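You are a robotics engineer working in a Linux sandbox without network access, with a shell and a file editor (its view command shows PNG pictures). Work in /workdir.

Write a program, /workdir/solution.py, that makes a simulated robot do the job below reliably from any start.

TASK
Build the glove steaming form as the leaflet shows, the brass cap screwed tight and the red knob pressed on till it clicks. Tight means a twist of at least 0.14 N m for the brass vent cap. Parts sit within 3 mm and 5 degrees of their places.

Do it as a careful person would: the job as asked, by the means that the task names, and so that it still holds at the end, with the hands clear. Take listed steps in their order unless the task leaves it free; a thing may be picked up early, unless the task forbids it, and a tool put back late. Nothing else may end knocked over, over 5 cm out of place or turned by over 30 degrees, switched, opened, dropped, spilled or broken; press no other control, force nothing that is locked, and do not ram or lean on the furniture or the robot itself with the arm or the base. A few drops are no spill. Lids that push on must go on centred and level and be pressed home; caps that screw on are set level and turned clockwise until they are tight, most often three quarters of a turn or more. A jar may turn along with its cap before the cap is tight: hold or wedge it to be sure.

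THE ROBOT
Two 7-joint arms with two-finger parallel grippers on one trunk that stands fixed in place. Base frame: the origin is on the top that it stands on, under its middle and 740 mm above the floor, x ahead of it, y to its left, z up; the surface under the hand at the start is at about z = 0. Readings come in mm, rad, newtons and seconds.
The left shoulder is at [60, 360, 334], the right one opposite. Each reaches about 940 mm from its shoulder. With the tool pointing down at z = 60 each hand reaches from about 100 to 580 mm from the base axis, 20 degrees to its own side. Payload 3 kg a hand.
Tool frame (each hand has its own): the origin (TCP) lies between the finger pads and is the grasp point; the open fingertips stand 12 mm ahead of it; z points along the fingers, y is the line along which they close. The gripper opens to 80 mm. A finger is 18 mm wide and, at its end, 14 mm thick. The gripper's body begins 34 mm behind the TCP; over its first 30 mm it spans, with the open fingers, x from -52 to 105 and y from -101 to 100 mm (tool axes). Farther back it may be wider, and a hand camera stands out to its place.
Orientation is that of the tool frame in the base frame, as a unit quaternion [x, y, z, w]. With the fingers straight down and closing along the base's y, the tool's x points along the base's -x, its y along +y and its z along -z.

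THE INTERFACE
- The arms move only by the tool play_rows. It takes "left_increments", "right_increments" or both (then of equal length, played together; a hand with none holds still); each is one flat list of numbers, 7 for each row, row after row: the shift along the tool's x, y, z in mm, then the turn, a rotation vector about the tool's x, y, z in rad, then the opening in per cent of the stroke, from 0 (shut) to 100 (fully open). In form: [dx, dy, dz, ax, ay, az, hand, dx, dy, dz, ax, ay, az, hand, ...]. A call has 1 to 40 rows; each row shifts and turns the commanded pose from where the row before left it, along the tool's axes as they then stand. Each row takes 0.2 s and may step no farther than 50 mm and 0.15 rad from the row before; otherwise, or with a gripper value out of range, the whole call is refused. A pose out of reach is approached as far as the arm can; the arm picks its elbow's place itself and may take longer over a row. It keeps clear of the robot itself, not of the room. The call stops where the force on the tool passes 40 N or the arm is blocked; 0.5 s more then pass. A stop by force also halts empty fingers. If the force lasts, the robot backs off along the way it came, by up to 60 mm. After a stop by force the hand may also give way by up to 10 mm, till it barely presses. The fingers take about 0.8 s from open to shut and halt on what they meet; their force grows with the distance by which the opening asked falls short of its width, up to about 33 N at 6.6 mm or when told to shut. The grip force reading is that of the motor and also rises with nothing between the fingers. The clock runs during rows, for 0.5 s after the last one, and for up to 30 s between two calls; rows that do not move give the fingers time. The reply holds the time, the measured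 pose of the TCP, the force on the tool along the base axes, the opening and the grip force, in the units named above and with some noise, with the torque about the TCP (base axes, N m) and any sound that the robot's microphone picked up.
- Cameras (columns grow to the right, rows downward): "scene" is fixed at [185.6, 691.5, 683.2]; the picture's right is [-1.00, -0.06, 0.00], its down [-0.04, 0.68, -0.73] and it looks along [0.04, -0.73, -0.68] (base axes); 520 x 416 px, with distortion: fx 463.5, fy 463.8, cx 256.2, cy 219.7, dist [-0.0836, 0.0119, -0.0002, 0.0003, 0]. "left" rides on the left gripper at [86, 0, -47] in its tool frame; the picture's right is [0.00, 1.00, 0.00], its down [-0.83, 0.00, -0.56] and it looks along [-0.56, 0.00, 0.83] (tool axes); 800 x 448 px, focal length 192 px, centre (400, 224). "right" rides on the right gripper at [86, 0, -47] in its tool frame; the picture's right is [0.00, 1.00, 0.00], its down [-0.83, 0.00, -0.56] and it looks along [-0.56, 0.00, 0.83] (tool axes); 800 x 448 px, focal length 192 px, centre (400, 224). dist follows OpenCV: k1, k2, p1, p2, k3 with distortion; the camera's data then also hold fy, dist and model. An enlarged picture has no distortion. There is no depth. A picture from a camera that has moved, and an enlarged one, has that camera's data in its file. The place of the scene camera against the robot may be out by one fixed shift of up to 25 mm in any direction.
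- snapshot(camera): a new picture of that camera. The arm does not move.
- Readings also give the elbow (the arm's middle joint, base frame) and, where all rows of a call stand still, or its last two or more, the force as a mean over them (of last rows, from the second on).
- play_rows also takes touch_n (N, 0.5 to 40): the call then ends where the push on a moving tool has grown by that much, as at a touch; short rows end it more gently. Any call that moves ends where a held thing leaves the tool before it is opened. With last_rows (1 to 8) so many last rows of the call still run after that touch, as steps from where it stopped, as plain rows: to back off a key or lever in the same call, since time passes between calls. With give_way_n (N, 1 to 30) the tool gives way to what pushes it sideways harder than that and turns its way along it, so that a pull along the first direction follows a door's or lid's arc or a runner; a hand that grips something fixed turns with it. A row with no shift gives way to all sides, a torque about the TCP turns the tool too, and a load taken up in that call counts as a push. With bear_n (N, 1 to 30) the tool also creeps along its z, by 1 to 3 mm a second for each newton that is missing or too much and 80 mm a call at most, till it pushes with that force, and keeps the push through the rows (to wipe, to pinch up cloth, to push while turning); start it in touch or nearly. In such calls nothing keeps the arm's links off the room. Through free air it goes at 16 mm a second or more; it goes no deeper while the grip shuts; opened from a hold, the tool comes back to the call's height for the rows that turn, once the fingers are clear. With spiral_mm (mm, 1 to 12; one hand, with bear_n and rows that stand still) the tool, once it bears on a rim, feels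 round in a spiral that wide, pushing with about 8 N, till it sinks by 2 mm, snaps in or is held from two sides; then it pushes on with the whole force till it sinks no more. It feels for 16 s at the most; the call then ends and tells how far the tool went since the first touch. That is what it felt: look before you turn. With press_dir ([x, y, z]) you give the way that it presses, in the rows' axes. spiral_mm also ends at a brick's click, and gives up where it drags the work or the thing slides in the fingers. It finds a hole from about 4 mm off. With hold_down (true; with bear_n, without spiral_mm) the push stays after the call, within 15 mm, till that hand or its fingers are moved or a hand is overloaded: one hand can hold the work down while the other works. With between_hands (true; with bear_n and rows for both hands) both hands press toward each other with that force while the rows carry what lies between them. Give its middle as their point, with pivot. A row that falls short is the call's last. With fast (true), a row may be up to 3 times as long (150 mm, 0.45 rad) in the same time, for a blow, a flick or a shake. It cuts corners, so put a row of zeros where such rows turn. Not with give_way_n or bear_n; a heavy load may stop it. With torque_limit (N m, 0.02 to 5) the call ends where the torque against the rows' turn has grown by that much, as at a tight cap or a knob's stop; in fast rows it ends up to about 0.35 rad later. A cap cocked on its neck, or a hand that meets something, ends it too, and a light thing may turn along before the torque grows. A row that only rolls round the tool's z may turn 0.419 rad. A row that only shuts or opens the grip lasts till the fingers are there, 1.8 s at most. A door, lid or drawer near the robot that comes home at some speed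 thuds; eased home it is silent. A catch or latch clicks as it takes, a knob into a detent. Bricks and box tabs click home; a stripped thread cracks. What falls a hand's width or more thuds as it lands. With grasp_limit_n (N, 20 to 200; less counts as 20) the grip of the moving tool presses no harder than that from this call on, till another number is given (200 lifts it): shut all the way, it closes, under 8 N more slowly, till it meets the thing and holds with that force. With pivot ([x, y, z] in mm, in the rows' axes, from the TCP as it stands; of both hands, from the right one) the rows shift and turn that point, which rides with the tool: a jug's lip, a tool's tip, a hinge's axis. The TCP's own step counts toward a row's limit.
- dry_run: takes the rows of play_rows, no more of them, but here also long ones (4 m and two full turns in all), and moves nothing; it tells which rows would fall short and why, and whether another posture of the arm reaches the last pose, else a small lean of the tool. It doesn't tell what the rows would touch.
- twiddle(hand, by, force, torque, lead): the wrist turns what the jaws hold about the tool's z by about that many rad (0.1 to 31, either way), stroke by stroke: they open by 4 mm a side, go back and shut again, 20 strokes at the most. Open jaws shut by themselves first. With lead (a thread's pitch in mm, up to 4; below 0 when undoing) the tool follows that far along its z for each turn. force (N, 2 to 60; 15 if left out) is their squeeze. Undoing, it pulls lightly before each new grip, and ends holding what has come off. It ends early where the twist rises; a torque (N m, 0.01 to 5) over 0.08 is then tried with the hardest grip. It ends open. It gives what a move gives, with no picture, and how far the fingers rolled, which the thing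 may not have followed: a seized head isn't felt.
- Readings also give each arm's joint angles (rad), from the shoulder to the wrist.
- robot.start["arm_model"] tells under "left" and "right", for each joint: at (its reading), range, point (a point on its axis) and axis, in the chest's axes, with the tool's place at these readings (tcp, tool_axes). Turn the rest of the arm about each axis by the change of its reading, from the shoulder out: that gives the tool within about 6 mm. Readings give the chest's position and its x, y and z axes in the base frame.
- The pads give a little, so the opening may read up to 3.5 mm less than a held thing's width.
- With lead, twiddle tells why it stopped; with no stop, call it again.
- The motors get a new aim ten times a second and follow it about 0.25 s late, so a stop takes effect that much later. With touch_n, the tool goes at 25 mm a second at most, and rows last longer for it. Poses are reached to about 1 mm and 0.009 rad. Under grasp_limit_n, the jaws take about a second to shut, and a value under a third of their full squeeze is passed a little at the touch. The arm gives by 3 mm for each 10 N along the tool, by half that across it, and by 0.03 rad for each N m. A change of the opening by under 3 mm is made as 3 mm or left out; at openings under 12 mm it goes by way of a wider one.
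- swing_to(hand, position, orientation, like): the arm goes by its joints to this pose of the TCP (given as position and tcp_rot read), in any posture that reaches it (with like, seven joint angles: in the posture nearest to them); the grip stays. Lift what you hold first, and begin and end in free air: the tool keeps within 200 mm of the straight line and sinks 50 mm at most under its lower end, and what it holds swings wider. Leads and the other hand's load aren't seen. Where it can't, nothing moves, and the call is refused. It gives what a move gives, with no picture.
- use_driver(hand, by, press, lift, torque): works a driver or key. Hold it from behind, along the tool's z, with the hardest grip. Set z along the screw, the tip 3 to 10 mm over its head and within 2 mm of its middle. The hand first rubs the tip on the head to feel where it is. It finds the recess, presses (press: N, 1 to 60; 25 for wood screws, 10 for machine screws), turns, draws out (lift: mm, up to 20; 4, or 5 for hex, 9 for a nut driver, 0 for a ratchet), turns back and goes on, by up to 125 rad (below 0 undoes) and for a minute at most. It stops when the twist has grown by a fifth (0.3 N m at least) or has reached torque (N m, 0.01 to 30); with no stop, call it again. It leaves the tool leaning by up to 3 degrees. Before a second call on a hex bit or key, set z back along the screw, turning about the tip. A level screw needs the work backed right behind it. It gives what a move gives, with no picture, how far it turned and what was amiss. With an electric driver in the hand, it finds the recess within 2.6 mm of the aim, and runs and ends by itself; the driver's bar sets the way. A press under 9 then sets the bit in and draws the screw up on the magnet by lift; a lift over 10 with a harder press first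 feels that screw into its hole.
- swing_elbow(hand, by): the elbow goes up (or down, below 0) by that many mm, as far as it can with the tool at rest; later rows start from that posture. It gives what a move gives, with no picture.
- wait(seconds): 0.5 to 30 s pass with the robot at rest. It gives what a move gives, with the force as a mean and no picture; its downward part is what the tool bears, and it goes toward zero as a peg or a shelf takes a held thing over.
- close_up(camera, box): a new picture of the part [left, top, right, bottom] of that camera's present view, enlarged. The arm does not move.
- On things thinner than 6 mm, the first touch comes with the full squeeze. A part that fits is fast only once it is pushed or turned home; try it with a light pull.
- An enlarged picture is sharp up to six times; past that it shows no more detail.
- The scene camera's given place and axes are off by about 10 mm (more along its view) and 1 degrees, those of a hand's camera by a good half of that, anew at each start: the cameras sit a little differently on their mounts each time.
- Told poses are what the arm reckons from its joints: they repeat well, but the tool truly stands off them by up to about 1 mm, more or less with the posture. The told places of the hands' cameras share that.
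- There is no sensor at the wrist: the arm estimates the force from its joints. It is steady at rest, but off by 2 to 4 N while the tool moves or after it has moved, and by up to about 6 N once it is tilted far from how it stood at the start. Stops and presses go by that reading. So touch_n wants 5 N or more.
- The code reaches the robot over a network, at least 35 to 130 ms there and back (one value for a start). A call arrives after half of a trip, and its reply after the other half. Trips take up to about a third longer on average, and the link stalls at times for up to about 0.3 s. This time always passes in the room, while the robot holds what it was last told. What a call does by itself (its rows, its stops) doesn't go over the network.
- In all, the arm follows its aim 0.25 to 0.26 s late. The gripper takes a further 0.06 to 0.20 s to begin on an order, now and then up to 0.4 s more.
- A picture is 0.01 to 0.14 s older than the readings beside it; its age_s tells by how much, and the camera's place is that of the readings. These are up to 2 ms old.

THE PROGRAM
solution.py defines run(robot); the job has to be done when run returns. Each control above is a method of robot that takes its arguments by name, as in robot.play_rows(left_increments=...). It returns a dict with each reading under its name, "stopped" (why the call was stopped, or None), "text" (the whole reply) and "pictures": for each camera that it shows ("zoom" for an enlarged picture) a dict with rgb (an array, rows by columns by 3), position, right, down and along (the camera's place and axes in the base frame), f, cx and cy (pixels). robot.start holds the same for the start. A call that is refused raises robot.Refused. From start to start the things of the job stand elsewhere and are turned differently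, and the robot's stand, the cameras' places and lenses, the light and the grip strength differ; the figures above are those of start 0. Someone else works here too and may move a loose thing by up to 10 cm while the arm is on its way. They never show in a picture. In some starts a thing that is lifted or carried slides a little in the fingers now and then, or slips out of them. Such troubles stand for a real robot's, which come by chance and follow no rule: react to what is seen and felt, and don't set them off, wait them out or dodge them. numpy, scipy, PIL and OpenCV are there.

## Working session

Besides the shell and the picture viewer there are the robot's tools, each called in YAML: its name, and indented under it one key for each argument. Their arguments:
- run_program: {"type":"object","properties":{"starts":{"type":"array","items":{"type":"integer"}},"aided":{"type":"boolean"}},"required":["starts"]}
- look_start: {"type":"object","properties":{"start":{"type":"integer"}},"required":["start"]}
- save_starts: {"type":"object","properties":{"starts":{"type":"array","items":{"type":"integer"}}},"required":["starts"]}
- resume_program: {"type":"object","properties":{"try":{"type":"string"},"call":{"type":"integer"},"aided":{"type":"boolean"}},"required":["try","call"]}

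Start 0 reads:
time: 0.0
left_position: [613.8, -101.0, 270.5]
left_tcp_rot: [0.0, 1.0, 0.0, 0.0]
left_force: [0.0, 0.0, 0.0]
left_torque: [0.0, 0.0, 0.0]
left_grip_width: 80.0
left_grip_force: 0.0
left_joint angles: [0.639, 0.6, 0.075, 1.365, -0.045, 1.178, 0.719]
left_elbow: [253.8, 208.1, 548.0]
right_position: [476.5, -508.8, 346.1]
right_tcp_rot: [0.0, 1.0, 0.0, 0.0]
right_force: [0.0, 0.0, 0.0]
right_torque: [0.0, 0.0, 0.0]
right_grip_width: 80.0
right_grip_force: 0.2
right_joint angles: [-0.358, -0.328, 0.012, 2.386, 0.005, 1.084, -0.347]
right_elbow: [38.1, -351.0, 659.9]
chest position: [0.1, -0.1, 334.1]
chest axes: [[1.0, 0.0004, 0.0], [-0.0004, 1.0, 0.0], [0.0, 0.0, 1.0]]
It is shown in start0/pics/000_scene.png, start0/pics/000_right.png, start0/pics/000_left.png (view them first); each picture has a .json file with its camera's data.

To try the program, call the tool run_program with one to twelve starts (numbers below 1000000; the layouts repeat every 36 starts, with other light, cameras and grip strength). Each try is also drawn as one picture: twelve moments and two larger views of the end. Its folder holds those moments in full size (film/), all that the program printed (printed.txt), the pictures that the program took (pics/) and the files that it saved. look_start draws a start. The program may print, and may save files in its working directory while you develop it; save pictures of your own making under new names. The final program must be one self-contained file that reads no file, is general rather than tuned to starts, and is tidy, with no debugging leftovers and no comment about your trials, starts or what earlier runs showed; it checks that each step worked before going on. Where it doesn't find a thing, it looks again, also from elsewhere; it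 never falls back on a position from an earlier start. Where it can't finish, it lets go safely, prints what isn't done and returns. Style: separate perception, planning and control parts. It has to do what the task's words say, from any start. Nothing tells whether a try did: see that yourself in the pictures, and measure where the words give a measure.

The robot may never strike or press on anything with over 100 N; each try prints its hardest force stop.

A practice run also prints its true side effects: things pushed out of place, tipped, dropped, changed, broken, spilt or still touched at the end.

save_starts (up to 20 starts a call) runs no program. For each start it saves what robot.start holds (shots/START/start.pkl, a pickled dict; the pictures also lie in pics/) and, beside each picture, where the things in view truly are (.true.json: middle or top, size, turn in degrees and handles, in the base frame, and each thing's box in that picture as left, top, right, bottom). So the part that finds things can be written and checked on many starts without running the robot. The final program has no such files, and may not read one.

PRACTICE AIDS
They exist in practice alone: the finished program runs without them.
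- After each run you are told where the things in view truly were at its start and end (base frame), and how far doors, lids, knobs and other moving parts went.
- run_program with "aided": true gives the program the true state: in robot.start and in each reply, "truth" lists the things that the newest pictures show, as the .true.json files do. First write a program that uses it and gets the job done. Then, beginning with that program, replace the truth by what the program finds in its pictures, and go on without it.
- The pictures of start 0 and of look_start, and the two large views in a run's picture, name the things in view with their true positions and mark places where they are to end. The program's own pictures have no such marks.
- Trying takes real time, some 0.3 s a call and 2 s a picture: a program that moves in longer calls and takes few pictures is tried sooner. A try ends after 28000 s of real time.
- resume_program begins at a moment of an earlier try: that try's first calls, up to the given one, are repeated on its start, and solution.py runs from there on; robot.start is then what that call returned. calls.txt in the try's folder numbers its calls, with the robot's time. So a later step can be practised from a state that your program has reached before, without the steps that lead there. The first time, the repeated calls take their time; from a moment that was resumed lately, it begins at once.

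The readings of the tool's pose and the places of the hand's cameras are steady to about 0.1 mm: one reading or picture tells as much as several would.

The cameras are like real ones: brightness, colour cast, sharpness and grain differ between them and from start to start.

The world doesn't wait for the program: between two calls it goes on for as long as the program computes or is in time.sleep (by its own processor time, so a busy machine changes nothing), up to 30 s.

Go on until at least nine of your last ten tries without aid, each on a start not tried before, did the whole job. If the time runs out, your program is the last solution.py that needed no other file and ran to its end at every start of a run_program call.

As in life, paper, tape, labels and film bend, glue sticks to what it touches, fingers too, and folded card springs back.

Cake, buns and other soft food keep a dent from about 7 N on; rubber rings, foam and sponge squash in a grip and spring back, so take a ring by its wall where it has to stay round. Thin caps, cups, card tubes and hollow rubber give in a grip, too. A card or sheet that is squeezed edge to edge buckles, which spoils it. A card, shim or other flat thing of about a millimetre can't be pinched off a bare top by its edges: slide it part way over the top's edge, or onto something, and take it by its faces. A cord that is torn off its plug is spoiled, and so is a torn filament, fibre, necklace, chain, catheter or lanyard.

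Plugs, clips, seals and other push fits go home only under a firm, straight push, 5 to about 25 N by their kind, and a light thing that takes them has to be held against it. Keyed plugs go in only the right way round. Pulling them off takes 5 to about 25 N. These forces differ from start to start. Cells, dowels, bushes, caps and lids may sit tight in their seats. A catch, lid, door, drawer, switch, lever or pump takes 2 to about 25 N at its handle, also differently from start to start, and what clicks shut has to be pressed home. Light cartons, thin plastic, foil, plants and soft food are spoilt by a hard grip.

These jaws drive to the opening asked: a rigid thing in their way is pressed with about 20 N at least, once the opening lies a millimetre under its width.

```bash
cd /workdir; ls -laR . | head -50; cat start0/pics/*.json; nproc; free -g
```

```text
.:
total 16
drwxr-xr-x  4 agent agent 4096 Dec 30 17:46 .
drwxr-xr-x 22 root  root  4096 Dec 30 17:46 ..
drwxr-xr-x  2 agent agent 4096 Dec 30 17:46 pics
drwxr-xr-x  3 agent agent 4096 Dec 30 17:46 start0

./pics:
total 8
drwxr-xr-x 2 agent agent 4096 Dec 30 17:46 .
drwxr-xr-x 4 agent agent 4096 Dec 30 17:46 ..

./start0:
total 12
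drwxr-xr-x 3 agent agent 4096 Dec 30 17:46 .
drwxr-xr-x 4 agent agent 4096 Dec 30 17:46 ..
drwxr-xr-x 2 agent agent 4096 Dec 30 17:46 pics

./start0/pics:
total 1236
drwxr-xr-x 2 agent agent   4096 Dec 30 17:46 .
drwxr-xr-x 3 agent agent   4096 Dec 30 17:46 ..
-rw-r--r-- 1 agent agent    193 Jan  1  1970 000_left.json
-rw-r--r-- 1 agent agent 436181 Jan  1  1970 000_left.png
-rw-r--r-- 1 agent agent    193 Jan  1  1970 000_right.json
-rw-r--r-- 1 agent agent 488838 Jan  1  1970 000_right.png
-rw-r--r-- 1 agent agent    275 Jan  1  1970 000_scene.json
-rw-r--r-- 1 agent agent 312636 Jan  1  1970 000_scene.png
{"position": [527.3, -100.1, 318.5], "right": [-0.0004, 1.0, 0.0004], "down": [0.8267, 0.0001, 0.5626], "along": [0.5626, 0.0005, -0.8267], "f": 192.2, "cx": 400.0, "cy": 224.0, "age_s": 0.027}{"position": [390.8, -507.9, 393.4], "right": [-0.0008, 1.0, 0.0001], "down": [0.8269, 0.0006, 0.5624], "along": [0.5624, 0.0005, -0.8269], "f": 192.2, "cx": 400.0, "cy": 224.0, "age_s": 0.022}{"position": [185.6, 691.5, 683.2], "right": [-0.9983, -0.0581, 0.0], "down": [-0.0396, 0.6804, -0.7317], "along": [0.0425, -0.7305, -0.6816], "f": 463.5, "cx": 256.2, "cy": 219.7, "fy": 463.8, "dist": [-0.0836, 0.0119, -0.0002, 0.0003, 0], "model": "radial", "age_s": 0.028}2
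               total        used        free      shared  buff/cache   available
Mem:               3           0           3           0           0           3
Swap:              0           0           0
```

View /workdir/start0/pics/000_scene.png

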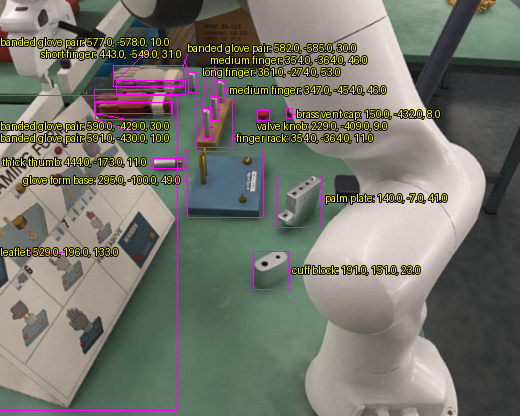

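View /workdir/start0/pics/000_left.png

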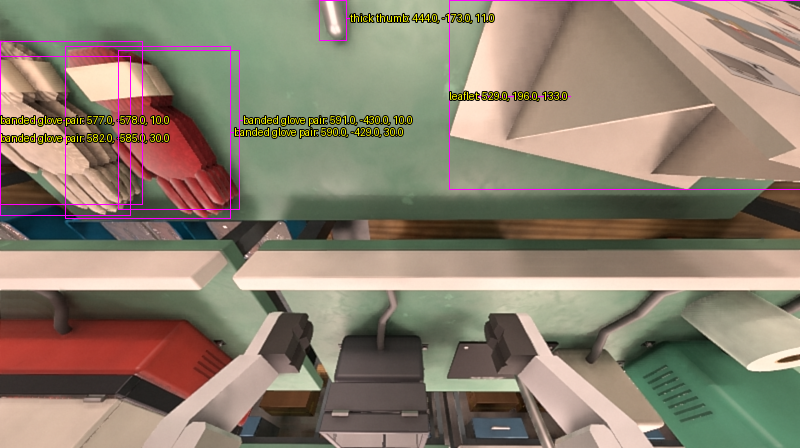

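View /workdir/start0/pics/000_right.png

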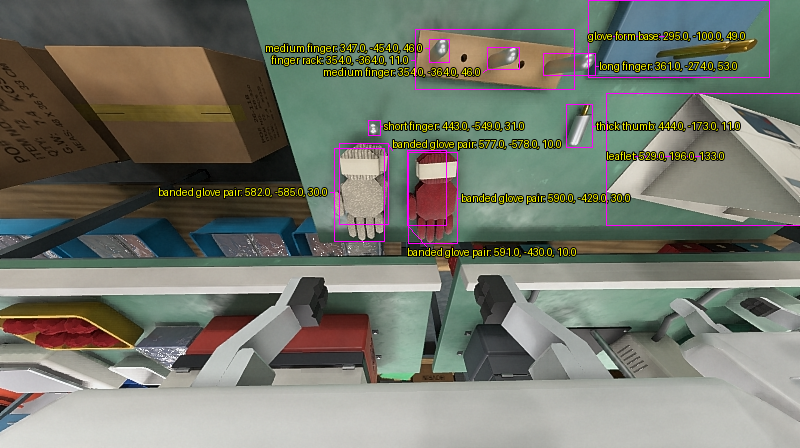

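save_starts:
  starts: [0,1,2,3,4,5,6,7,8,9,10,11,12,13,14,15,16,17,18,19]

```text
shots/0: start.pkl, pics/000_scene.true.json, pics/000_right.true.json, pics/000_left.true.json
shots/1: start.pkl, pics/000_scene.true.json, pics/000_right.true.json, pics/000_left.true.json
shots/2: start.pkl, pics/000_scene.true.json, pics/000_right.true.json, pics/000_left.true.json
shots/3: start.pkl, pics/000_scene.true.json, pics/000_right.true.json, pics/000_left.true.json
shots/4: start.pkl, pics/000_scene.true.json, pics/000_right.true.json, pics/000_left.true.json
shots/5: start.pkl, pics/000_scene.true.json, pics/000_right.true.json, pics/000_left.true.json
shots/6: start.pkl, pics/000_scene.true.json, pics/000_right.true.json, pics/000_left.true.json
shots/7: start.pkl, pics/000_scene.true.json, pics/000_right.true.json, pics/000_left.true.json
shots/8: start.pkl, pics/000_scene.true.json, pics/000_right.true.json, pics/000_left.true.json
shots/9: start.pkl, pics/000_scene.true.json, pics/000_right.true.json, pics/000_left.true.json
shots/10: start.pkl, pics/000_scene.true.json, pics/000_right.true.json, pics/000_left.true.json
shots/11: start.pkl, pics/000_scene.true.json, pics/000_right.true.json, pics/000_left.true.json
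shots/12: start.pkl, pics/000_scene.true.json, pics/000_right.true.json, pics/000_left.true.json
shots/13: start.pkl, pics/000_scene.true.json, pics/000_right.true.json, pics/000_left.true.json
shots/14: start.pkl, pics/000_scene.true.json, pics/000_right.true.json, pics/000_left.true.json
shots/15: start.pkl, pics/000_scene.true.json, pics/000_right.true.json, pics/000_left.true.json
shots/16: start.pkl, pics/000_scene.true.json, pics/000_right.true.json, pics/000_left.true.json
shots/17: start.pkl, pics/000_scene.true.json, pics/000_right.true.json, pics/000_left.true.json
shots/18: start.pkl, pics/000_scene.true.json, pics/000_right.true.json, pics/000_left.true.json
shots/19: start.pkl, pics/000_scene.true.json, pics/000_right.true.json, pics/000_left.true.json
```

```bash
cd /workdir; ls shots shots/0 shots/0/pics; cat shots/0/pics/*scene.true.json; python3 -c "
import pickle
d=pickle.load(open('shots/0/start.pkl','rb'))
for k,v in d.items():
    if k!='pictures': print(k,':',v)
print(d['pictures'].keys(), {k:v for k,v in d['pictures']['scene'].items() if k!='rgb'})
"; python3 -V; pip list 2>/dev/null
```

```text
shots:
0
1
10
11
12
13
14
15
16
17
18
19
2
3
4
5
6
7
8
9

shots/0:
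pics
start.pkl

shots/0/pics:
000_left.json
000_left.png
000_left.true.json
000_right.json
000_right.png
000_right.true.json
000_scene.json
000_scene.png
000_scene.true.json
{"time_s": 0.0, "things": [{"name": "glove form base", "centre": [295.0, -100.0, 49.0], "size": [190.0, 150.0, 97.0], "yaw": -90.0, "tilt": 0, "foot_top_z": [0.0, 97.0], "box": [187, 147, 263, 217]}, {"name": "cuff block", "centre": [191.0, 151.0, 23.0], "size": [68.0, 38.0, 45.0], "yaw": -142.0, "tilt": 0, "foot_top_z": [0.0, 45.0], "box": [253, 251, 288, 289]}, {"name": "palm plate", "centre": [140.0, -7.0, 41.0], "size": [107.0, 24.0, 82.0], "yaw": -130.0, "tilt": 0, "foot_top_z": [0.0, 82.0], "box": [277, 175, 321, 227]}, {"name": "medium finger", "centre": [347.0, -454.0, 46.0], "size": [17.0, 17.0, 80.0], "yaw": -94.0, "tilt": 0, "foot_top_z": [6.0, 86.0], "box": [217, 80, 225, 103]}, {"name": "long finger", "centre": [361.0, -274.0, 53.0], "size": [17.0, 17.0, 94.0], "yaw": -94.0, "tilt": 0, "foot_top_z": [6.0, 100.0], "box": [202, 108, 211, 138]}, {"name": "medium finger", "centre": [354.0, -364.0, 46.0], "size": [17.0, 17.0, 80.0], "yaw": -94.0, "tilt": 0, "foot_top_z": [6.0, 86.0], "box": [210, 96, 218, 120]}, {"name": "short finger", "centre": [443.0, -549.0, 31.0], "size": [17.0, 17.0, 63.0], "yaw": -54.0, "tilt": 0, "foot_top_z": [0.0, 63.0], "box": [188, 72, 196, 92]}, {"name": "thick thumb", "centre": [444.0, -173.0, 11.0], "size": [22.0, 22.0, 70.0], "yaw": 97.0, "tilt": 90, "foot_top_z": [0.0, 22.0], "box": [153, 158, 183, 168]}, {"name": "valve knob", "centre": [229.0, -409.0, 9.0], "size": [32.0, 32.0, 18.0], "yaw": 34.0, "tilt": 0, "foot_top_z": [0.0, 18.0], "box": [257, 110, 269, 120]}, {"name": "brass vent cap", "centre": [150.0, -432.0, 8.0], "size": [28.0, 28.0, 16.0], "yaw":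 -171.0, "tilt": 0, "foot_top_z": [0.0, 16.0], "box": [286, 108, 292, 118]}, {"name": "banded glove pair", "centre": [582.0, -585.0, 30.0], "size": [90.0, 205.0, 20.0], "yaw": -91.0, "tilt": 0, "foot_top_z": [20.0, 40.0], "box": [113, 65, 183, 86]}, {"name": "banded glove pair", "centre": [590.0, -429.0, 30.0], "size": [90.0, 205.0, 20.0], "yaw": -86.0, "tilt": 0, "foot_top_z": [20.0, 40.0], "box": [94, 89, 171, 113]}, {"name": "banded glove pair", "centre": [577.0, -578.0, 10.0], "size": [90.0, 205.0, 20.0], "yaw": -97.0, "tilt": 0, "foot_top_z": [0.0, 20.0], "box": [116, 80, 185, 94]}, {"name": "banded glove pair", "centre": [591.0, -430.0, 10.0], "size": [90.0, 205.0, 20.0], "yaw": -84.0, "tilt": 0, "foot_top_z": [0.0, 20.0], "box": [95, 102, 172, 119]}, {"name": "leaflet", "centre": [529.0, 196.0, 133.0], "size": [420.0, 193.0, 265.0], "yaw": -102.0, "tilt": 0, "foot_top_z": [0.0, 265.0], "box": [-21, 95, 177, 410]}, {"name": "finger rack", "centre": [354.0, -364.0, 11.0], "size": [230.0, 50.0, 22.0], "yaw": -94.0, "tilt": 0, "foot_top_z": [0.0, 22.0], "box": [196, 97, 232, 151]}]}stopped : None
text : time: 0.0
left_position: [613.8, -101.0, 270.5]
left_tcp_rot: [0.0, 1.0, 0.0, 0.0]
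left_force: [0.0, 0.0, 0.0]
left_torque: [0.0, 0.0, 0.0]
left_grip_width: 80.0
left_grip_force: 0.0
left_joint angles: [0.639, 0.6, 0.075, 1.365, -0.045, 1.178, 0.719]
left_elbow: [253.8, 208.1, 548.0]
right_position: [476.5, -508.8, 346.1]
right_tcp_rot: [0.0, 1.0, 0.0, 0.0]
right_force: [0.0, 0.0, 0.0]
right_torque: [0.0, 0.0, 0.0]
right_grip_width: 80.0
right_grip_force: 0.2
right_joint angles: [-0.358, -0.328, 0.012, 2.386, 0.005, 1.084, -0.347]
right_elbow: [38.1, -351.0, 659.9]
chest position: [0.1, -0.1, 334.1]
chest axes: [[1.0, 0.0004, 0.0], [-0.0004, 1.0, 0.0], [0.0, 0.0, 1.0]]
time : 0.0
left_position : [613.8, -101.0, 270.5]
left_tcp_rot : [0.0, 1.0, 0.0, 0.0]
left_force : [0.0, 0.0, 0.0]
left_torque : [0.0, 0.0, 0.0]
left_grip_width : 80.0
left_grip_force : 0.0
left_joint angles : [0.639, 0.6, 0.075, 1.365, -0.045, 1.178, 0.719]
left_elbow : [253.8, 208.1, 548.0]
right_position : [476.5, -508.8, 346.1]
right_tcp_rot : [0.0, 1.0, 0.0, 0.0]
right_force : [0.0, 0.0, 0.0]
right_torque : [0.0, 0.0, 0.0]
right_grip_width : 80.0
right_grip_force : 0.2
right_joint angles : [-0.358, -0.328, 0.012, 2.386, 0.005, 1.084, -0.347]
right_elbow : [38.1, -351.0, 659.9]
chest position : [0.1, -0.1, 334.1]
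chest axes : [[1.0, 0.0004, 0.0], [-0.0004, 1.0, 0.0], [0.0, 0.0, 1.0]]
arm_model : {'left': {'at': [0.63862, 0.60004, 0.07522, 1.36502, -0.0459, 1.17827, 0.71838], 'range': [[-2.86234, 2.86234], [-1.72788, 1.72788], [-2.86234, 2.86234], [0.10472, 3.03687], [-2.86234, 2.86234], [-0.57596, 3.12414], [-3.64774, 2.07694]], 'point': [[60.0, 360.0, 0.0], [60.0, 360.0, 0.0], [203.3, 253.6, 260.8], [254.1, 208.2, 214.4], [547.5, -43.2, 143.6], [547.5, -43.2, 143.6], [613.7, -101.1, 36.6]], 'axis': [[0.0, 0.0, -1.0], [0.5961, 0.8029, 0.0], [-0.4534, 0.3366, -0.8253], [0.6442, 0.7637, -0.0424], [-0.6957, 0.608, 0.3826], [0.6581, 0.7529, 0.0], [0.0, 0.0, 1.0]], 'slides': [False, False, False, False, False, False, False], 'tcp': [613.7, -101.1, -63.4], 'tool_axes': [[-1.0, 0.0, 0.0], [0.0, 1.0, 0.0], [0.0, 0.0, -1.0]]}, 'right': {'at': [-0.35727, -0.32847, 0.01274, 2.38569, 0.00436, 1.08455, -0.34767], 'range': [[-2.86234, 2.86234], [-1.72788, 1.72788], [-2.86234, 2.86234], [0.10472, 3.03687], [-2.86234, 2.86234], [-0.57596, 3.12414], [-3.64774, 2.07694]], 'point': [[60.0, -360.0, 0.0], [60.0, -360.0, 0.0], [-35.5, -324.3, 299.1], [38.0, -350.7, 325.8], [393.6, -479.0, 219.2], [393.6, -479.0, 219.2], [476.3, -509.0, 112.2]], 'axis': [[0.0, 0.0, 1.0], [0.3498, 0.9368, 0.0], [-0.3022, 0.1128, 0.9465], [0.3384, 0.941, -0.0041], [0.8312, -0.301, -0.4675], [0.3403, 0.9403, -0.0002], [-0.0003, -0.0002, -1.0]], 'slides': [False, False, False, False, False, False, False], 'tcp': [476.3, -509.0, 12.2], 'tool_axes': [[-1.0, -0.0005, 0.0003], [-0.0005, 1.0, -0.0002], [-0.0003, -0.0002, -1.0]]}}
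dict_keys(['scene', 'right', 'left']) {'position': array([185.6, 691.5, 683.2]), 'right': array([-0.9983, -0.0581,  0.    ]), 'down': array([-0.0396,  0.6804, -0.7317]), 'along': array([ 0.0425, -0.7305, -0.6816]), 'f': 463.5, 'cx': 256.2, 'cy': 219.7, 'fy': 463.8, 'dist': array([-0.0836,  0.0119, -0.0002,  0.0003,  0.    ]), 'model': 'radial', 'age_s': 0.028}
Python 3.13.15
```

```bash
cd /workdir; mkdir -p dev; cat > dev/mont.py <<'E'
import sys,cv2,numpy as np
def mont(files,out,cols,scale=1.0,labels=True):
    ims=[cv2.imread(f) if isinstance(f,str) else f for f in files]
    ims=[cv2.resize(i,None,fx=scale,fy=scale,interpolation=cv2.INTER_AREA if scale<1 else cv2.INTER_CUBIC) for i in ims]
    h=max(i.shape[0] for i in ims);w=max(i.shape[1] for i in ims)
    rows=(len(ims)+cols-1)//cols
    M=np.zeros((rows*h,cols*w,3),np.uint8)
    for k,i in enumerate(ims):
        r,c=divmod(k,cols);M[r*h:r*h+i.shape[0],c*w:c*w+i.shape[1]]=i
        if labels and isinstance(files[k],str): cv2.putText(M,files[k][-28:],(c*w+3,r*h+12),0,0.4,(0,255,255),1)
    cv2.imwrite(out,M)
if __name__=='__main__':
    mont(sys.argv[4:],sys.argv[1],int(sys.argv[2]),float(sys.argv[3]))
E
python3 dev/mont.py dev/m.png 4 0.9 $(for i in 0 1 2 3 4 5 6 7 8 9 10 11; do echo shots/$i/pics/000_scene.png; done)
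python3 - <<'E'
import json,pickle
for s in range(20):
    T={}
    for c in ['scene','left','right']:
        for t in json.load(open(f'shots/{s}/pics/000_{c}.true.json'))['things']:
            T[(t['name'],tuple(t['centre']))]=t
    d=pickle.load(open(f'shots/{s}/start.pkl','rb'))
    print('==',s,d['left_position'],d['right_position'],d['pictures']['scene']['position'],d['chest position'])
    if s<6:
      for k,t in sorted(T.items()):
        print('   ',t['name'],t['centre'],t['size'],t['yaw'],t['tilt'],{a:b for a,b in t.items() if a not in('name','centre','size','yaw','tilt','foot_top_z','box')})
E
python3 -c "import cv2,scipy,numpy;print(cv2.__version__,scipy.__version__,numpy.__version__)"; python3 -c "import torch"; python3 -c "import sklearn"; python3 -c "import matplotlib"; which gcc g++ cc
```

```text
== 0 [613.8, -101.0, 270.5] [476.5, -508.8, 346.1] [185.6 691.5 683.2] [0.1, -0.1, 334.1]
    banded glove pair [577.0, -578.0, 10.0] [90.0, 205.0, 20.0] -97.0 0 {}
    banded glove pair [582.0, -585.0, 30.0] [90.0, 205.0, 20.0] -91.0 0 {}
    banded glove pair [590.0, -429.0, 30.0] [90.0, 205.0, 20.0] -86.0 0 {}
    banded glove pair [591.0, -430.0, 10.0] [90.0, 205.0, 20.0] -84.0 0 {}
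    brass vent cap [150.0, -432.0, 8.0] [28.0, 28.0, 16.0] -171.0 0 {}
    cuff block [191.0, 151.0, 23.0] [68.0, 38.0, 45.0] -142.0 0 {}
    finger rack [354.0, -364.0, 11.0] [230.0, 50.0, 22.0] -94.0 0 {}
    glove form base [295.0, -100.0, 49.0] [190.0, 150.0, 97.0] -90.0 0 {}
    leaflet [529.0, 196.0, 133.0] [420.0, 193.0, 265.0] -102.0 0 {}
    long finger [361.0, -274.0, 53.0] [17.0, 17.0, 94.0] -94.0 0 {}
    medium finger [347.0, -454.0, 46.0] [17.0, 17.0, 80.0] -94.0 0 {}
    medium finger [354.0, -364.0, 46.0] [17.0, 17.0, 80.0] -94.0 0 {}
    palm plate [140.0, -7.0, 41.0] [107.0, 24.0, 82.0] -130.0 0 {}
    short finger [443.0, -549.0, 31.0] [17.0, 17.0, 63.0] -54.0 0 {}
    thick thumb [444.0, -173.0, 11.0] [22.0, 22.0, 70.0] 97.0 90 {}
    valve knob [229.0, -409.0, 9.0] [32.0, 32.0, 18.0] 34.0 0 {}
== 1 [568.4, 358.0, 268.5] [695.0, -360.4, 268.9] [-593.2 -646.4 1504.2] [0.1, -0.0, 334.0]
    banded glove pair [577.0, -429.0, 10.0] [90.0, 205.0, 20.0] -97.0 0 {}
    banded glove pair [582.0, -436.0, 30.0] [90.0, 205.0, 20.0] -91.0 0 {}
    banded glove pair [590.0, -279.0, 30.0] [90.0, 205.0, 20.0] -86.0 0 {}
    banded glove pair [591.0, -281.0, 10.0] [90.0, 205.0, 20.0] -84.0 0 {}
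    cuff block [242.0, 379.0, 23.0] [68.0, 38.0, 45.0] 70.0 0 {}
    finger rack [415.0, -243.0, 11.0] [230.0, 50.0, 22.0] -93.0 0 {}
    glove form base [203.0, 101.0, 49.0] [190.0, 150.0, 97.0] 179.0 0 {}
    leaflet [455.0, 410.0, 133.0] [420.0, 193.0, 265.0] -98.0 0 {}
    medium finger [410.0, -333.0, 46.0] [17.0, 17.0, 80.0] -93.0 0 {}
    palm plate [186.0, 259.0, 41.0] [107.0, 24.0, 82.0] 153.0 0 {}
    short finger [329.0, 58.0, 31.0] [17.0, 17.0, 63.0] 28.0 0 {}
    thick thumb [322.0, -58.0, 11.0] [22.0, 22.0, 70.0] -55.0 90 {}
    valve knob [427.0, 58.0, 9.0] [32.0, 32.0, 18.0] 149.0 0 {}
== 2 [516.7, 215.1, 273.1] [493.1, -236.9, 338.3] [-120.7   22.7 1074.6] [-0.1, 0.1, 334.2]
    banded glove pair [577.0, -479.0, 10.0] [90.0, 205.0, 20.0] -97.0 0 {}
    banded glove pair [582.0, -486.0, 30.0] [90.0, 205.0, 20.0] -91.0 0 {}
    banded glove pair [590.0, -329.0, 30.0] [90.0, 205.0, 20.0] -86.0 0 {}
    banded glove pair [591.0, -331.0, 10.0] [90.0, 205.0, 20.0] -84.0 0 {}
    brass vent cap [502.0, -70.0, 8.0] [28.0, 28.0, 16.0] 139.0 0 {}
    cuff block [341.0, -9.0, 23.0] [68.0, 38.0, 45.0] -116.0 0 {}
    finger rack [358.0, -250.0, 11.0] [230.0, 50.0, 22.0] -89.0 0 {}
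    glove form base [347.0, 234.0, 49.0] [190.0, 150.0, 97.0] 85.0 0 {}
    leaflet [576.0, 361.0, 133.0] [420.0, 193.0, 265.0] -96.0 0 {}
    long finger [356.0, -160.0, 53.0] [17.0, 17.0, 94.0] -89.0 0 {}
    medium finger [358.0, -250.0, 46.0] [17.0, 17.0, 80.0] -89.0 0 {}
    medium finger [360.0, -340.0, 46.0] [17.0, 17.0, 80.0] -89.0 0 {}
    palm plate [135.0, 65.0, 41.0] [107.0, 24.0, 82.0] 7.0 0 {}
    short finger [411.0, -91.0, 31.0] [17.0, 17.0, 63.0] 45.0 0 {}
    thick thumb [258.0, -157.0, 11.0] [22.0, 22.0, 70.0] 45.0 90 {}
    valve knob [262.0, -256.0, 9.0] [32.0, 32.0, 18.0] 103.0 0 {}
== 3 [532.5, 244.9, 293.4] [581.6, -172.0, 272.5] [-1431.2  1920.2   885.1] [0.2, -0.1, 333.9]
    banded glove pair [527.0, -429.0, 10.0] [90.0, 205.0, 20.0] -97.0 0 {}
    banded glove pair [532.0, -436.0, 30.0] [90.0, 205.0, 20.0] -91.0 0 {}
    banded glove pair [540.0, -279.0, 30.0] [90.0, 205.0, 20.0] -86.0 0 {}
    banded glove pair [541.0, -281.0, 10.0] [90.0, 205.0, 20.0] -84.0 0 {}
    brass vent cap [155.0, -91.0, 8.0] [28.0, 28.0, 16.0] 137.0 0 {}
    cuff block [78.0, 102.0, 23.0] [68.0, 38.0, 45.0] -179.0 0 {}
    finger rack [352.0, -233.0, 11.0] [230.0, 50.0, 22.0] -83.0 0 {}
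    glove form base [300.0, 56.0, 49.0] [190.0, 150.0, 97.0] 171.0 0 {}
    leaflet [543.0, 246.0, 133.0] [420.0, 193.0, 265.0] -83.0 0 {}
    long finger [341.0, -144.0, 53.0] [17.0, 17.0, 94.0] -83.0 0 {}
    medium finger [352.0, -233.0, 46.0] [17.0, 17.0, 80.0] -83.0 0 {}
    medium finger [364.0, -323.0, 46.0] [17.0, 17.0, 80.0] -83.0 0 {}
    palm plate [342.0, 311.0, 41.0] [107.0, 24.0, 82.0] 100.0 0 {}
    short finger [275.0, -74.0, 31.0] [17.0, 17.0, 63.0] -93.0 0 {}
    thick thumb [139.0, 5.0, 11.0] [22.0, 22.0, 70.0] -61.0 90 {}
== 4 [533.4, 407.7, 298.6] [573.6, -94.1, 320.4] [157.  917.  535.2] [-0.0, 0.0, 334.0]
    banded glove pair [577.0, -379.0, 10.0] [90.0, 205.0, 20.0] -97.0 0 {}
    banded glove pair [582.0, -386.0, 30.0] [90.0, 205.0, 20.0] -91.0 0 {}
    banded glove pair [590.0, -229.0, 30.0] [90.0, 205.0, 20.0] -86.0 0 {}
    banded glove pair [591.0, -231.0, 10.0] [90.0, 205.0, 20.0] -84.0 0 {}
    brass vent cap [195.0, -351.0, 8.0] [28.0, 28.0, 16.0] -117.0 0 {}
    cuff block [205.0, 309.0, 23.0] [68.0, 38.0, 45.0] -31.0 0 {}
    finger rack [441.0, -123.0, 11.0] [230.0, 50.0, 22.0] -91.0 0 {}
    glove form base [307.0, 149.0, 49.0] [190.0, 150.0, 97.0] -79.0 0 {}
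    leaflet [575.0, 334.0, 133.0] [420.0, 193.0, 265.0] -92.0 0 {}
    long finger [442.0, -33.0, 53.0] [17.0, 17.0, 94.0] -91.0 0 {}
    medium finger [439.0, -213.0, 46.0] [17.0, 17.0, 80.0] -91.0 0 {}
    medium finger [441.0, -123.0, 46.0] [17.0, 17.0, 80.0] -91.0 0 {}
    palm plate [117.0, 119.0, 41.0] [107.0, 24.0, 82.0] 88.0 0 {}
    short finger [287.0, -114.0, 31.0] [17.0, 17.0, 63.0] 78.0 0 {}
    thick thumb [322.0, -52.0, 11.0] [22.0, 22.0, 70.0] -153.0 90 {}
    valve knob [480.0, 32.0, 9.0] [32.0, 32.0, 18.0] 106.0 0 {}
== 5 [509.8, 243.0, 270.7] [618.0, -255.0, 349.5] [-73.3  19.3 863.7] [0.0, -0.0, 333.9]
    banded glove pair [577.0, -379.0, 10.0] [90.0, 205.0, 20.0] -97.0 0 {}
    banded glove pair [582.0, -386.0, 30.0] [90.0, 205.0, 20.0] -91.0 0 {}
    banded glove pair [590.0, -229.0, 30.0] [90.0, 205.0, 20.0] -86.0 0 {}
    banded glove pair [591.0, -231.0, 10.0] [90.0, 205.0, 20.0] -84.0 0 {}
    brass vent cap [232.0, 16.0, 8.0] [28.0, 28.0, 16.0] -101.0 0 {}
    cuff block [269.0, 369.0, 23.0] [68.0, 38.0, 45.0] -29.0 0 {}
    glove form base [331.0, 200.0, 49.0] [190.0, 150.0, 97.0] -46.0 0 {}
    leaflet [572.0, 293.0, 133.0] [420.0, 193.0, 265.0] -92.0 0 {}
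    long finger [333.0, -21.0, 53.0] [17.0, 17.0, 94.0] -87.0 0 {}
    medium finger [337.0, -111.0, 46.0] [17.0, 17.0, 80.0] -87.0 0 {}
    medium finger [342.0, -201.0, 46.0] [17.0, 17.0, 80.0] -87.0 0 {}
    palm plate [163.0, 105.0, 41.0] [107.0, 24.0, 82.0] -81.0 0 {}
    short finger [415.0, -250.0, 31.0] [17.0, 17.0, 63.0] 79.0 0 {}
    thick thumb [405.0, -156.0, 11.0] [22.0, 22.0, 70.0] 169.0 90 {}
    valve knob [181.0, -271.0, 9.0] [32.0, 32.0, 18.0] -81.0 0 {}
== 6 [571.2, 89.0, 349.3] [499.0, -449.5, 245.8] [  35.8 -117.  1081.4] [0.1, -0.1, 334.0]
== 7 [531.9, 279.6, 339.2] [548.0, -114.3, 280.3] [  -1.6    7.7 1050.6] [0.1, 0.0, 334.0]
== 8 [556.2, 67.6, 262.1] [453.4, -240.9, 320.1] [ -38.2   59.6 1021. ] [-0.1, -0.1, 334.1]
== 9 [602.2, -11.6, 251.6] [349.8, -519.5, 322.0] [-139.8  274.6  774.7] [-0.1, 0.1, 334.1]
== 10 [555.9, 69.9, 348.9] [517.2, -342.3, 305.3] [-87.2   4.8 851.4] [0.1, -0.1, 333.9]
== 11 [557.2, 56.5, 347.5] [527.3, -415.9, 248.7] [ -26.2 -120.4 1075.2] [0.0, 0.1, 334.0]
== 12 [553.4, 175.6, 281.6] [601.4, -268.7, 297.5] [ -46.3   41.  1085.5] [-0.1, 0.0, 334.2]
== 13 [548.8, 96.6, 290.9] [570.8, -349.3, 298.5] [  12.7  -99.5 1066.8] [0.0, -0.1, 334.0]
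== 14 [558.3, 43.0, 324.3] [504.6, -429.7, 295.2] [  78.3  -33.5 1041. ] [0.0, -0.0, 334.1]
== 15 [579.7, -49.8, 245.8] [192.9, -758.5, 281.0] [202.5 747.5 379. ] [0.1, 0.0, 333.9]
== 16 [590.1, 85.6, 330.2] [445.3, -454.1, 347.2] [ -10.7  -38.3 1124.1] [-0.1, 0.0, 334.1]
== 17 [527.7, 7.4, 321.4] [513.1, -412.0, 299.1] [  42.9 1296.9  601.4] [-0.1, 0.0, 334.0]
== 18 [551.8, 94.3, 263.2] [581.6, -367.1, 347.8] [-85.9 -17.5 853.6] [-0.2, -0.1, 334.0]
== 19 [562.6, 253.8, 285.8] [556.8, -160.2, 290.4] [ -35.1  -92.3 1048.3] [-0.1, 0.0, 334.1]
4.12.0 1.16.1 2.3.5Traceback (most recent call last):
  File "<string>", line 1, in <module>
    import torch
ModuleNotFoundError: No module named 'torch'
Traceback (most recent call last):
  File "<string>", line 1, in <module>
    import sklearn
ModuleNotFoundError: No module named 'sklearn'
Traceback (most recent call last):
  File "<string>", line 1, in <module>
    import matplotlib
ModuleNotFoundError: No module named 'matplotlib'
which: no gcc in (/usr/local/sbin:/usr/local/bin:/usr/sbin:/usr/bin:/sbin:/bin)
which: no g++ in (/usr/local/sbin:/usr/local/bin:/usr/sbin:/usr/bin:/sbin:/bin)
which: no cc in (/usr/local/sbin:/usr/local/bin:/usr/sbin:/usr/bin:/sbin:/bin)
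```

View /workdir/dev/m.png

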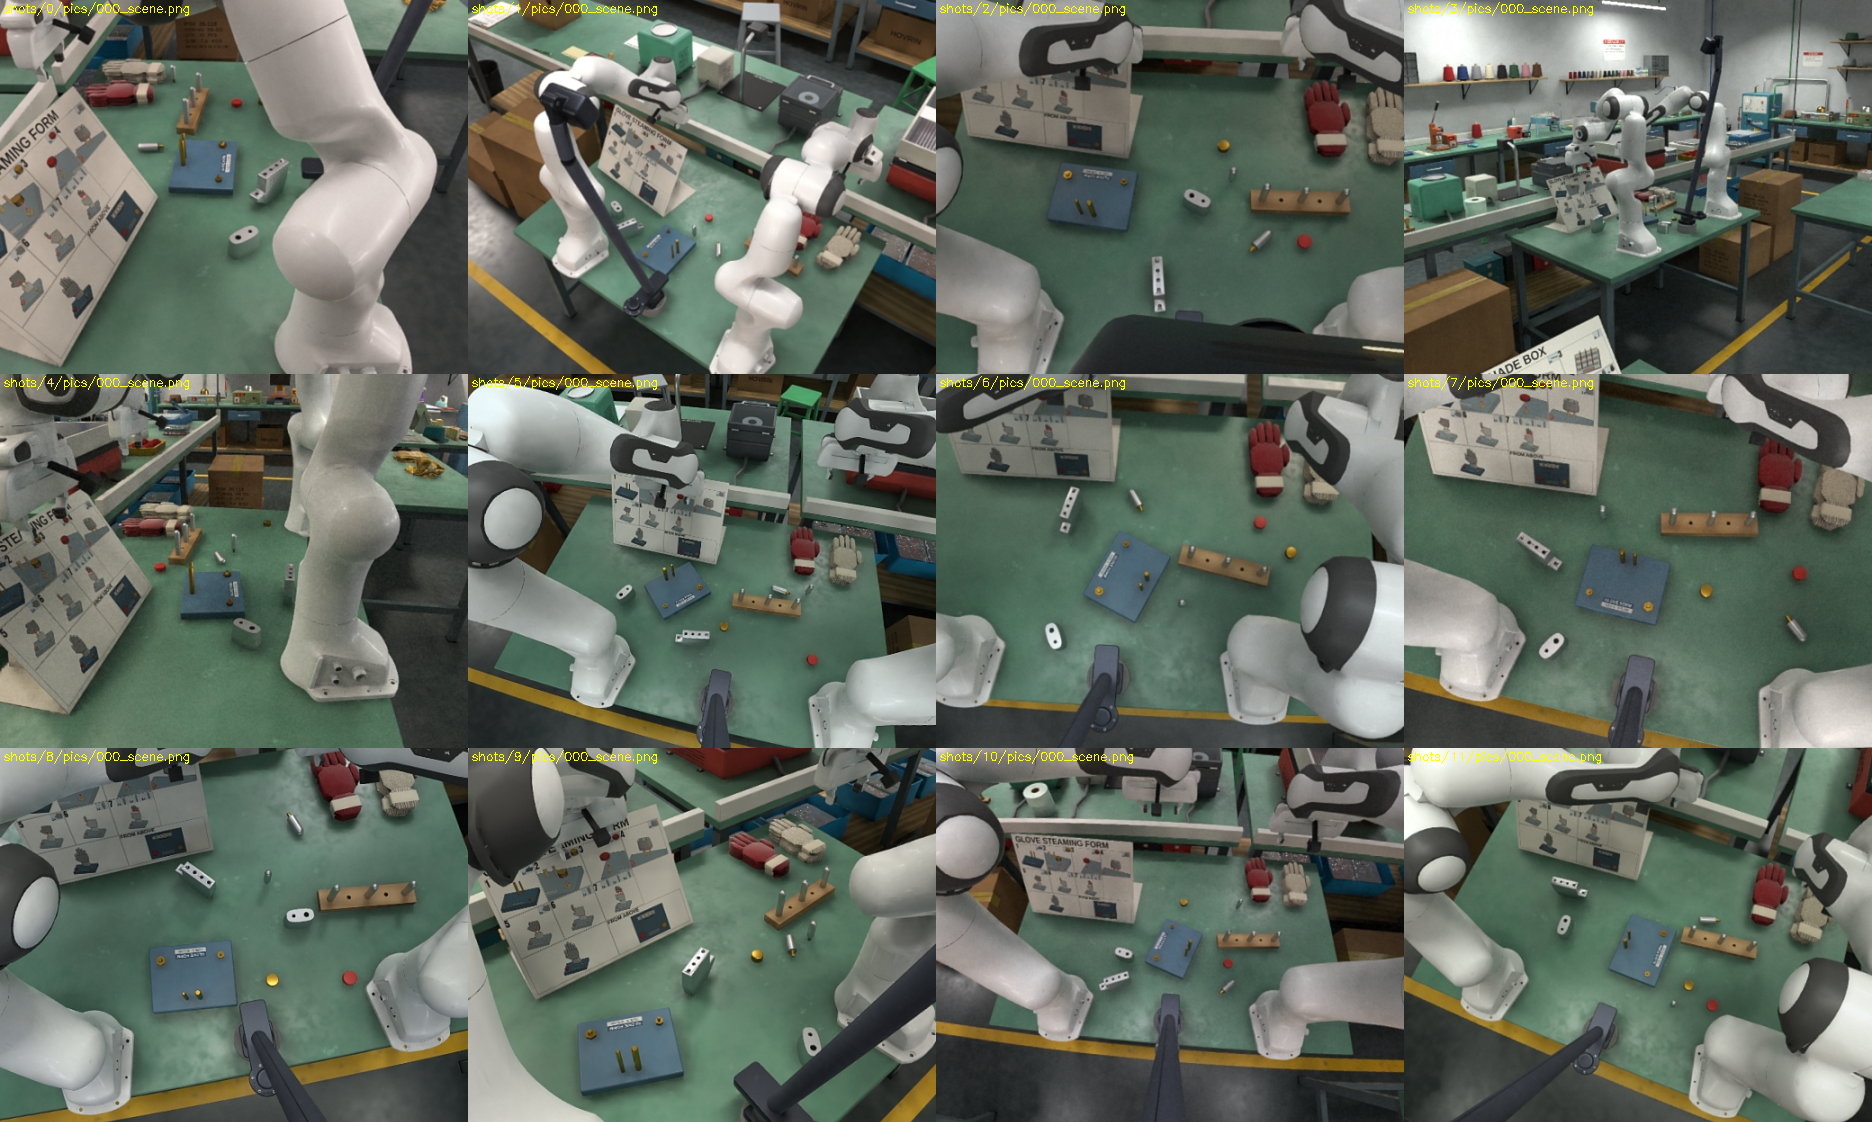

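save_starts:
  starts: [20,21,22,23,24,25,26,27,28,29,30,31,32,33,34,35,36,37,38,39]

```text
shots/20: start.pkl, pics/000_scene.true.json, pics/000_right.true.json, pics/000_left.true.json
shots/21: start.pkl, pics/000_scene.true.json, pics/000_right.true.json, pics/000_left.true.json
shots/22: start.pkl, pics/000_scene.true.json, pics/000_right.true.json, pics/000_left.true.json
shots/23: start.pkl, pics/000_scene.true.json, pics/000_right.true.json, pics/000_left.true.json
shots/24: start.pkl, pics/000_scene.true.json, pics/000_right.true.json, pics/000_left.true.json
shots/25: start.pkl, pics/000_scene.true.json, pics/000_right.true.json, pics/000_left.true.json
shots/26: start.pkl, pics/000_scene.true.json, pics/000_right.true.json, pics/000_left.true.json
shots/27: start.pkl, pics/000_scene.true.json, pics/000_right.true.json, pics/000_left.true.json
shots/28: start.pkl, pics/000_scene.true.json, pics/000_right.true.json, pics/000_left.true.json
shots/29: start.pkl, pics/000_scene.true.json, pics/000_right.true.json, pics/000_left.true.json
shots/30: start.pkl, pics/000_scene.true.json, pics/000_right.true.json, pics/000_left.true.json
shots/31: start.pkl, pics/000_scene.true.json, pics/000_right.true.json, pics/000_left.true.json
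shots/32: start.pkl, pics/000_scene.true.json, pics/000_right.true.json, pics/000_left.true.json
shots/33: start.pkl, pics/000_scene.true.json, pics/000_right.true.json, pics/000_left.true.json
shots/34: start.pkl, pics/000_scene.true.json, pics/000_right.true.json, pics/000_left.true.json
shots/35: start.pkl, pics/000_scene.true.json, pics/000_right.true.json, pics/000_left.true.json
shots/36: start.pkl, pics/000_scene.true.json, pics/000_right.true.json, pics/000_left.true.json
shots/37: start.pkl, pics/000_scene.true.json, pics/000_right.true.json, pics/000_left.true.json
shots/38: start.pkl, pics/000_scene.true.json, pics/000_right.true.json, pics/000_left.true.json
shots/39: start.pkl, pics/000_scene.true.json, pics/000_right.true.json, pics/000_left.true.json
```

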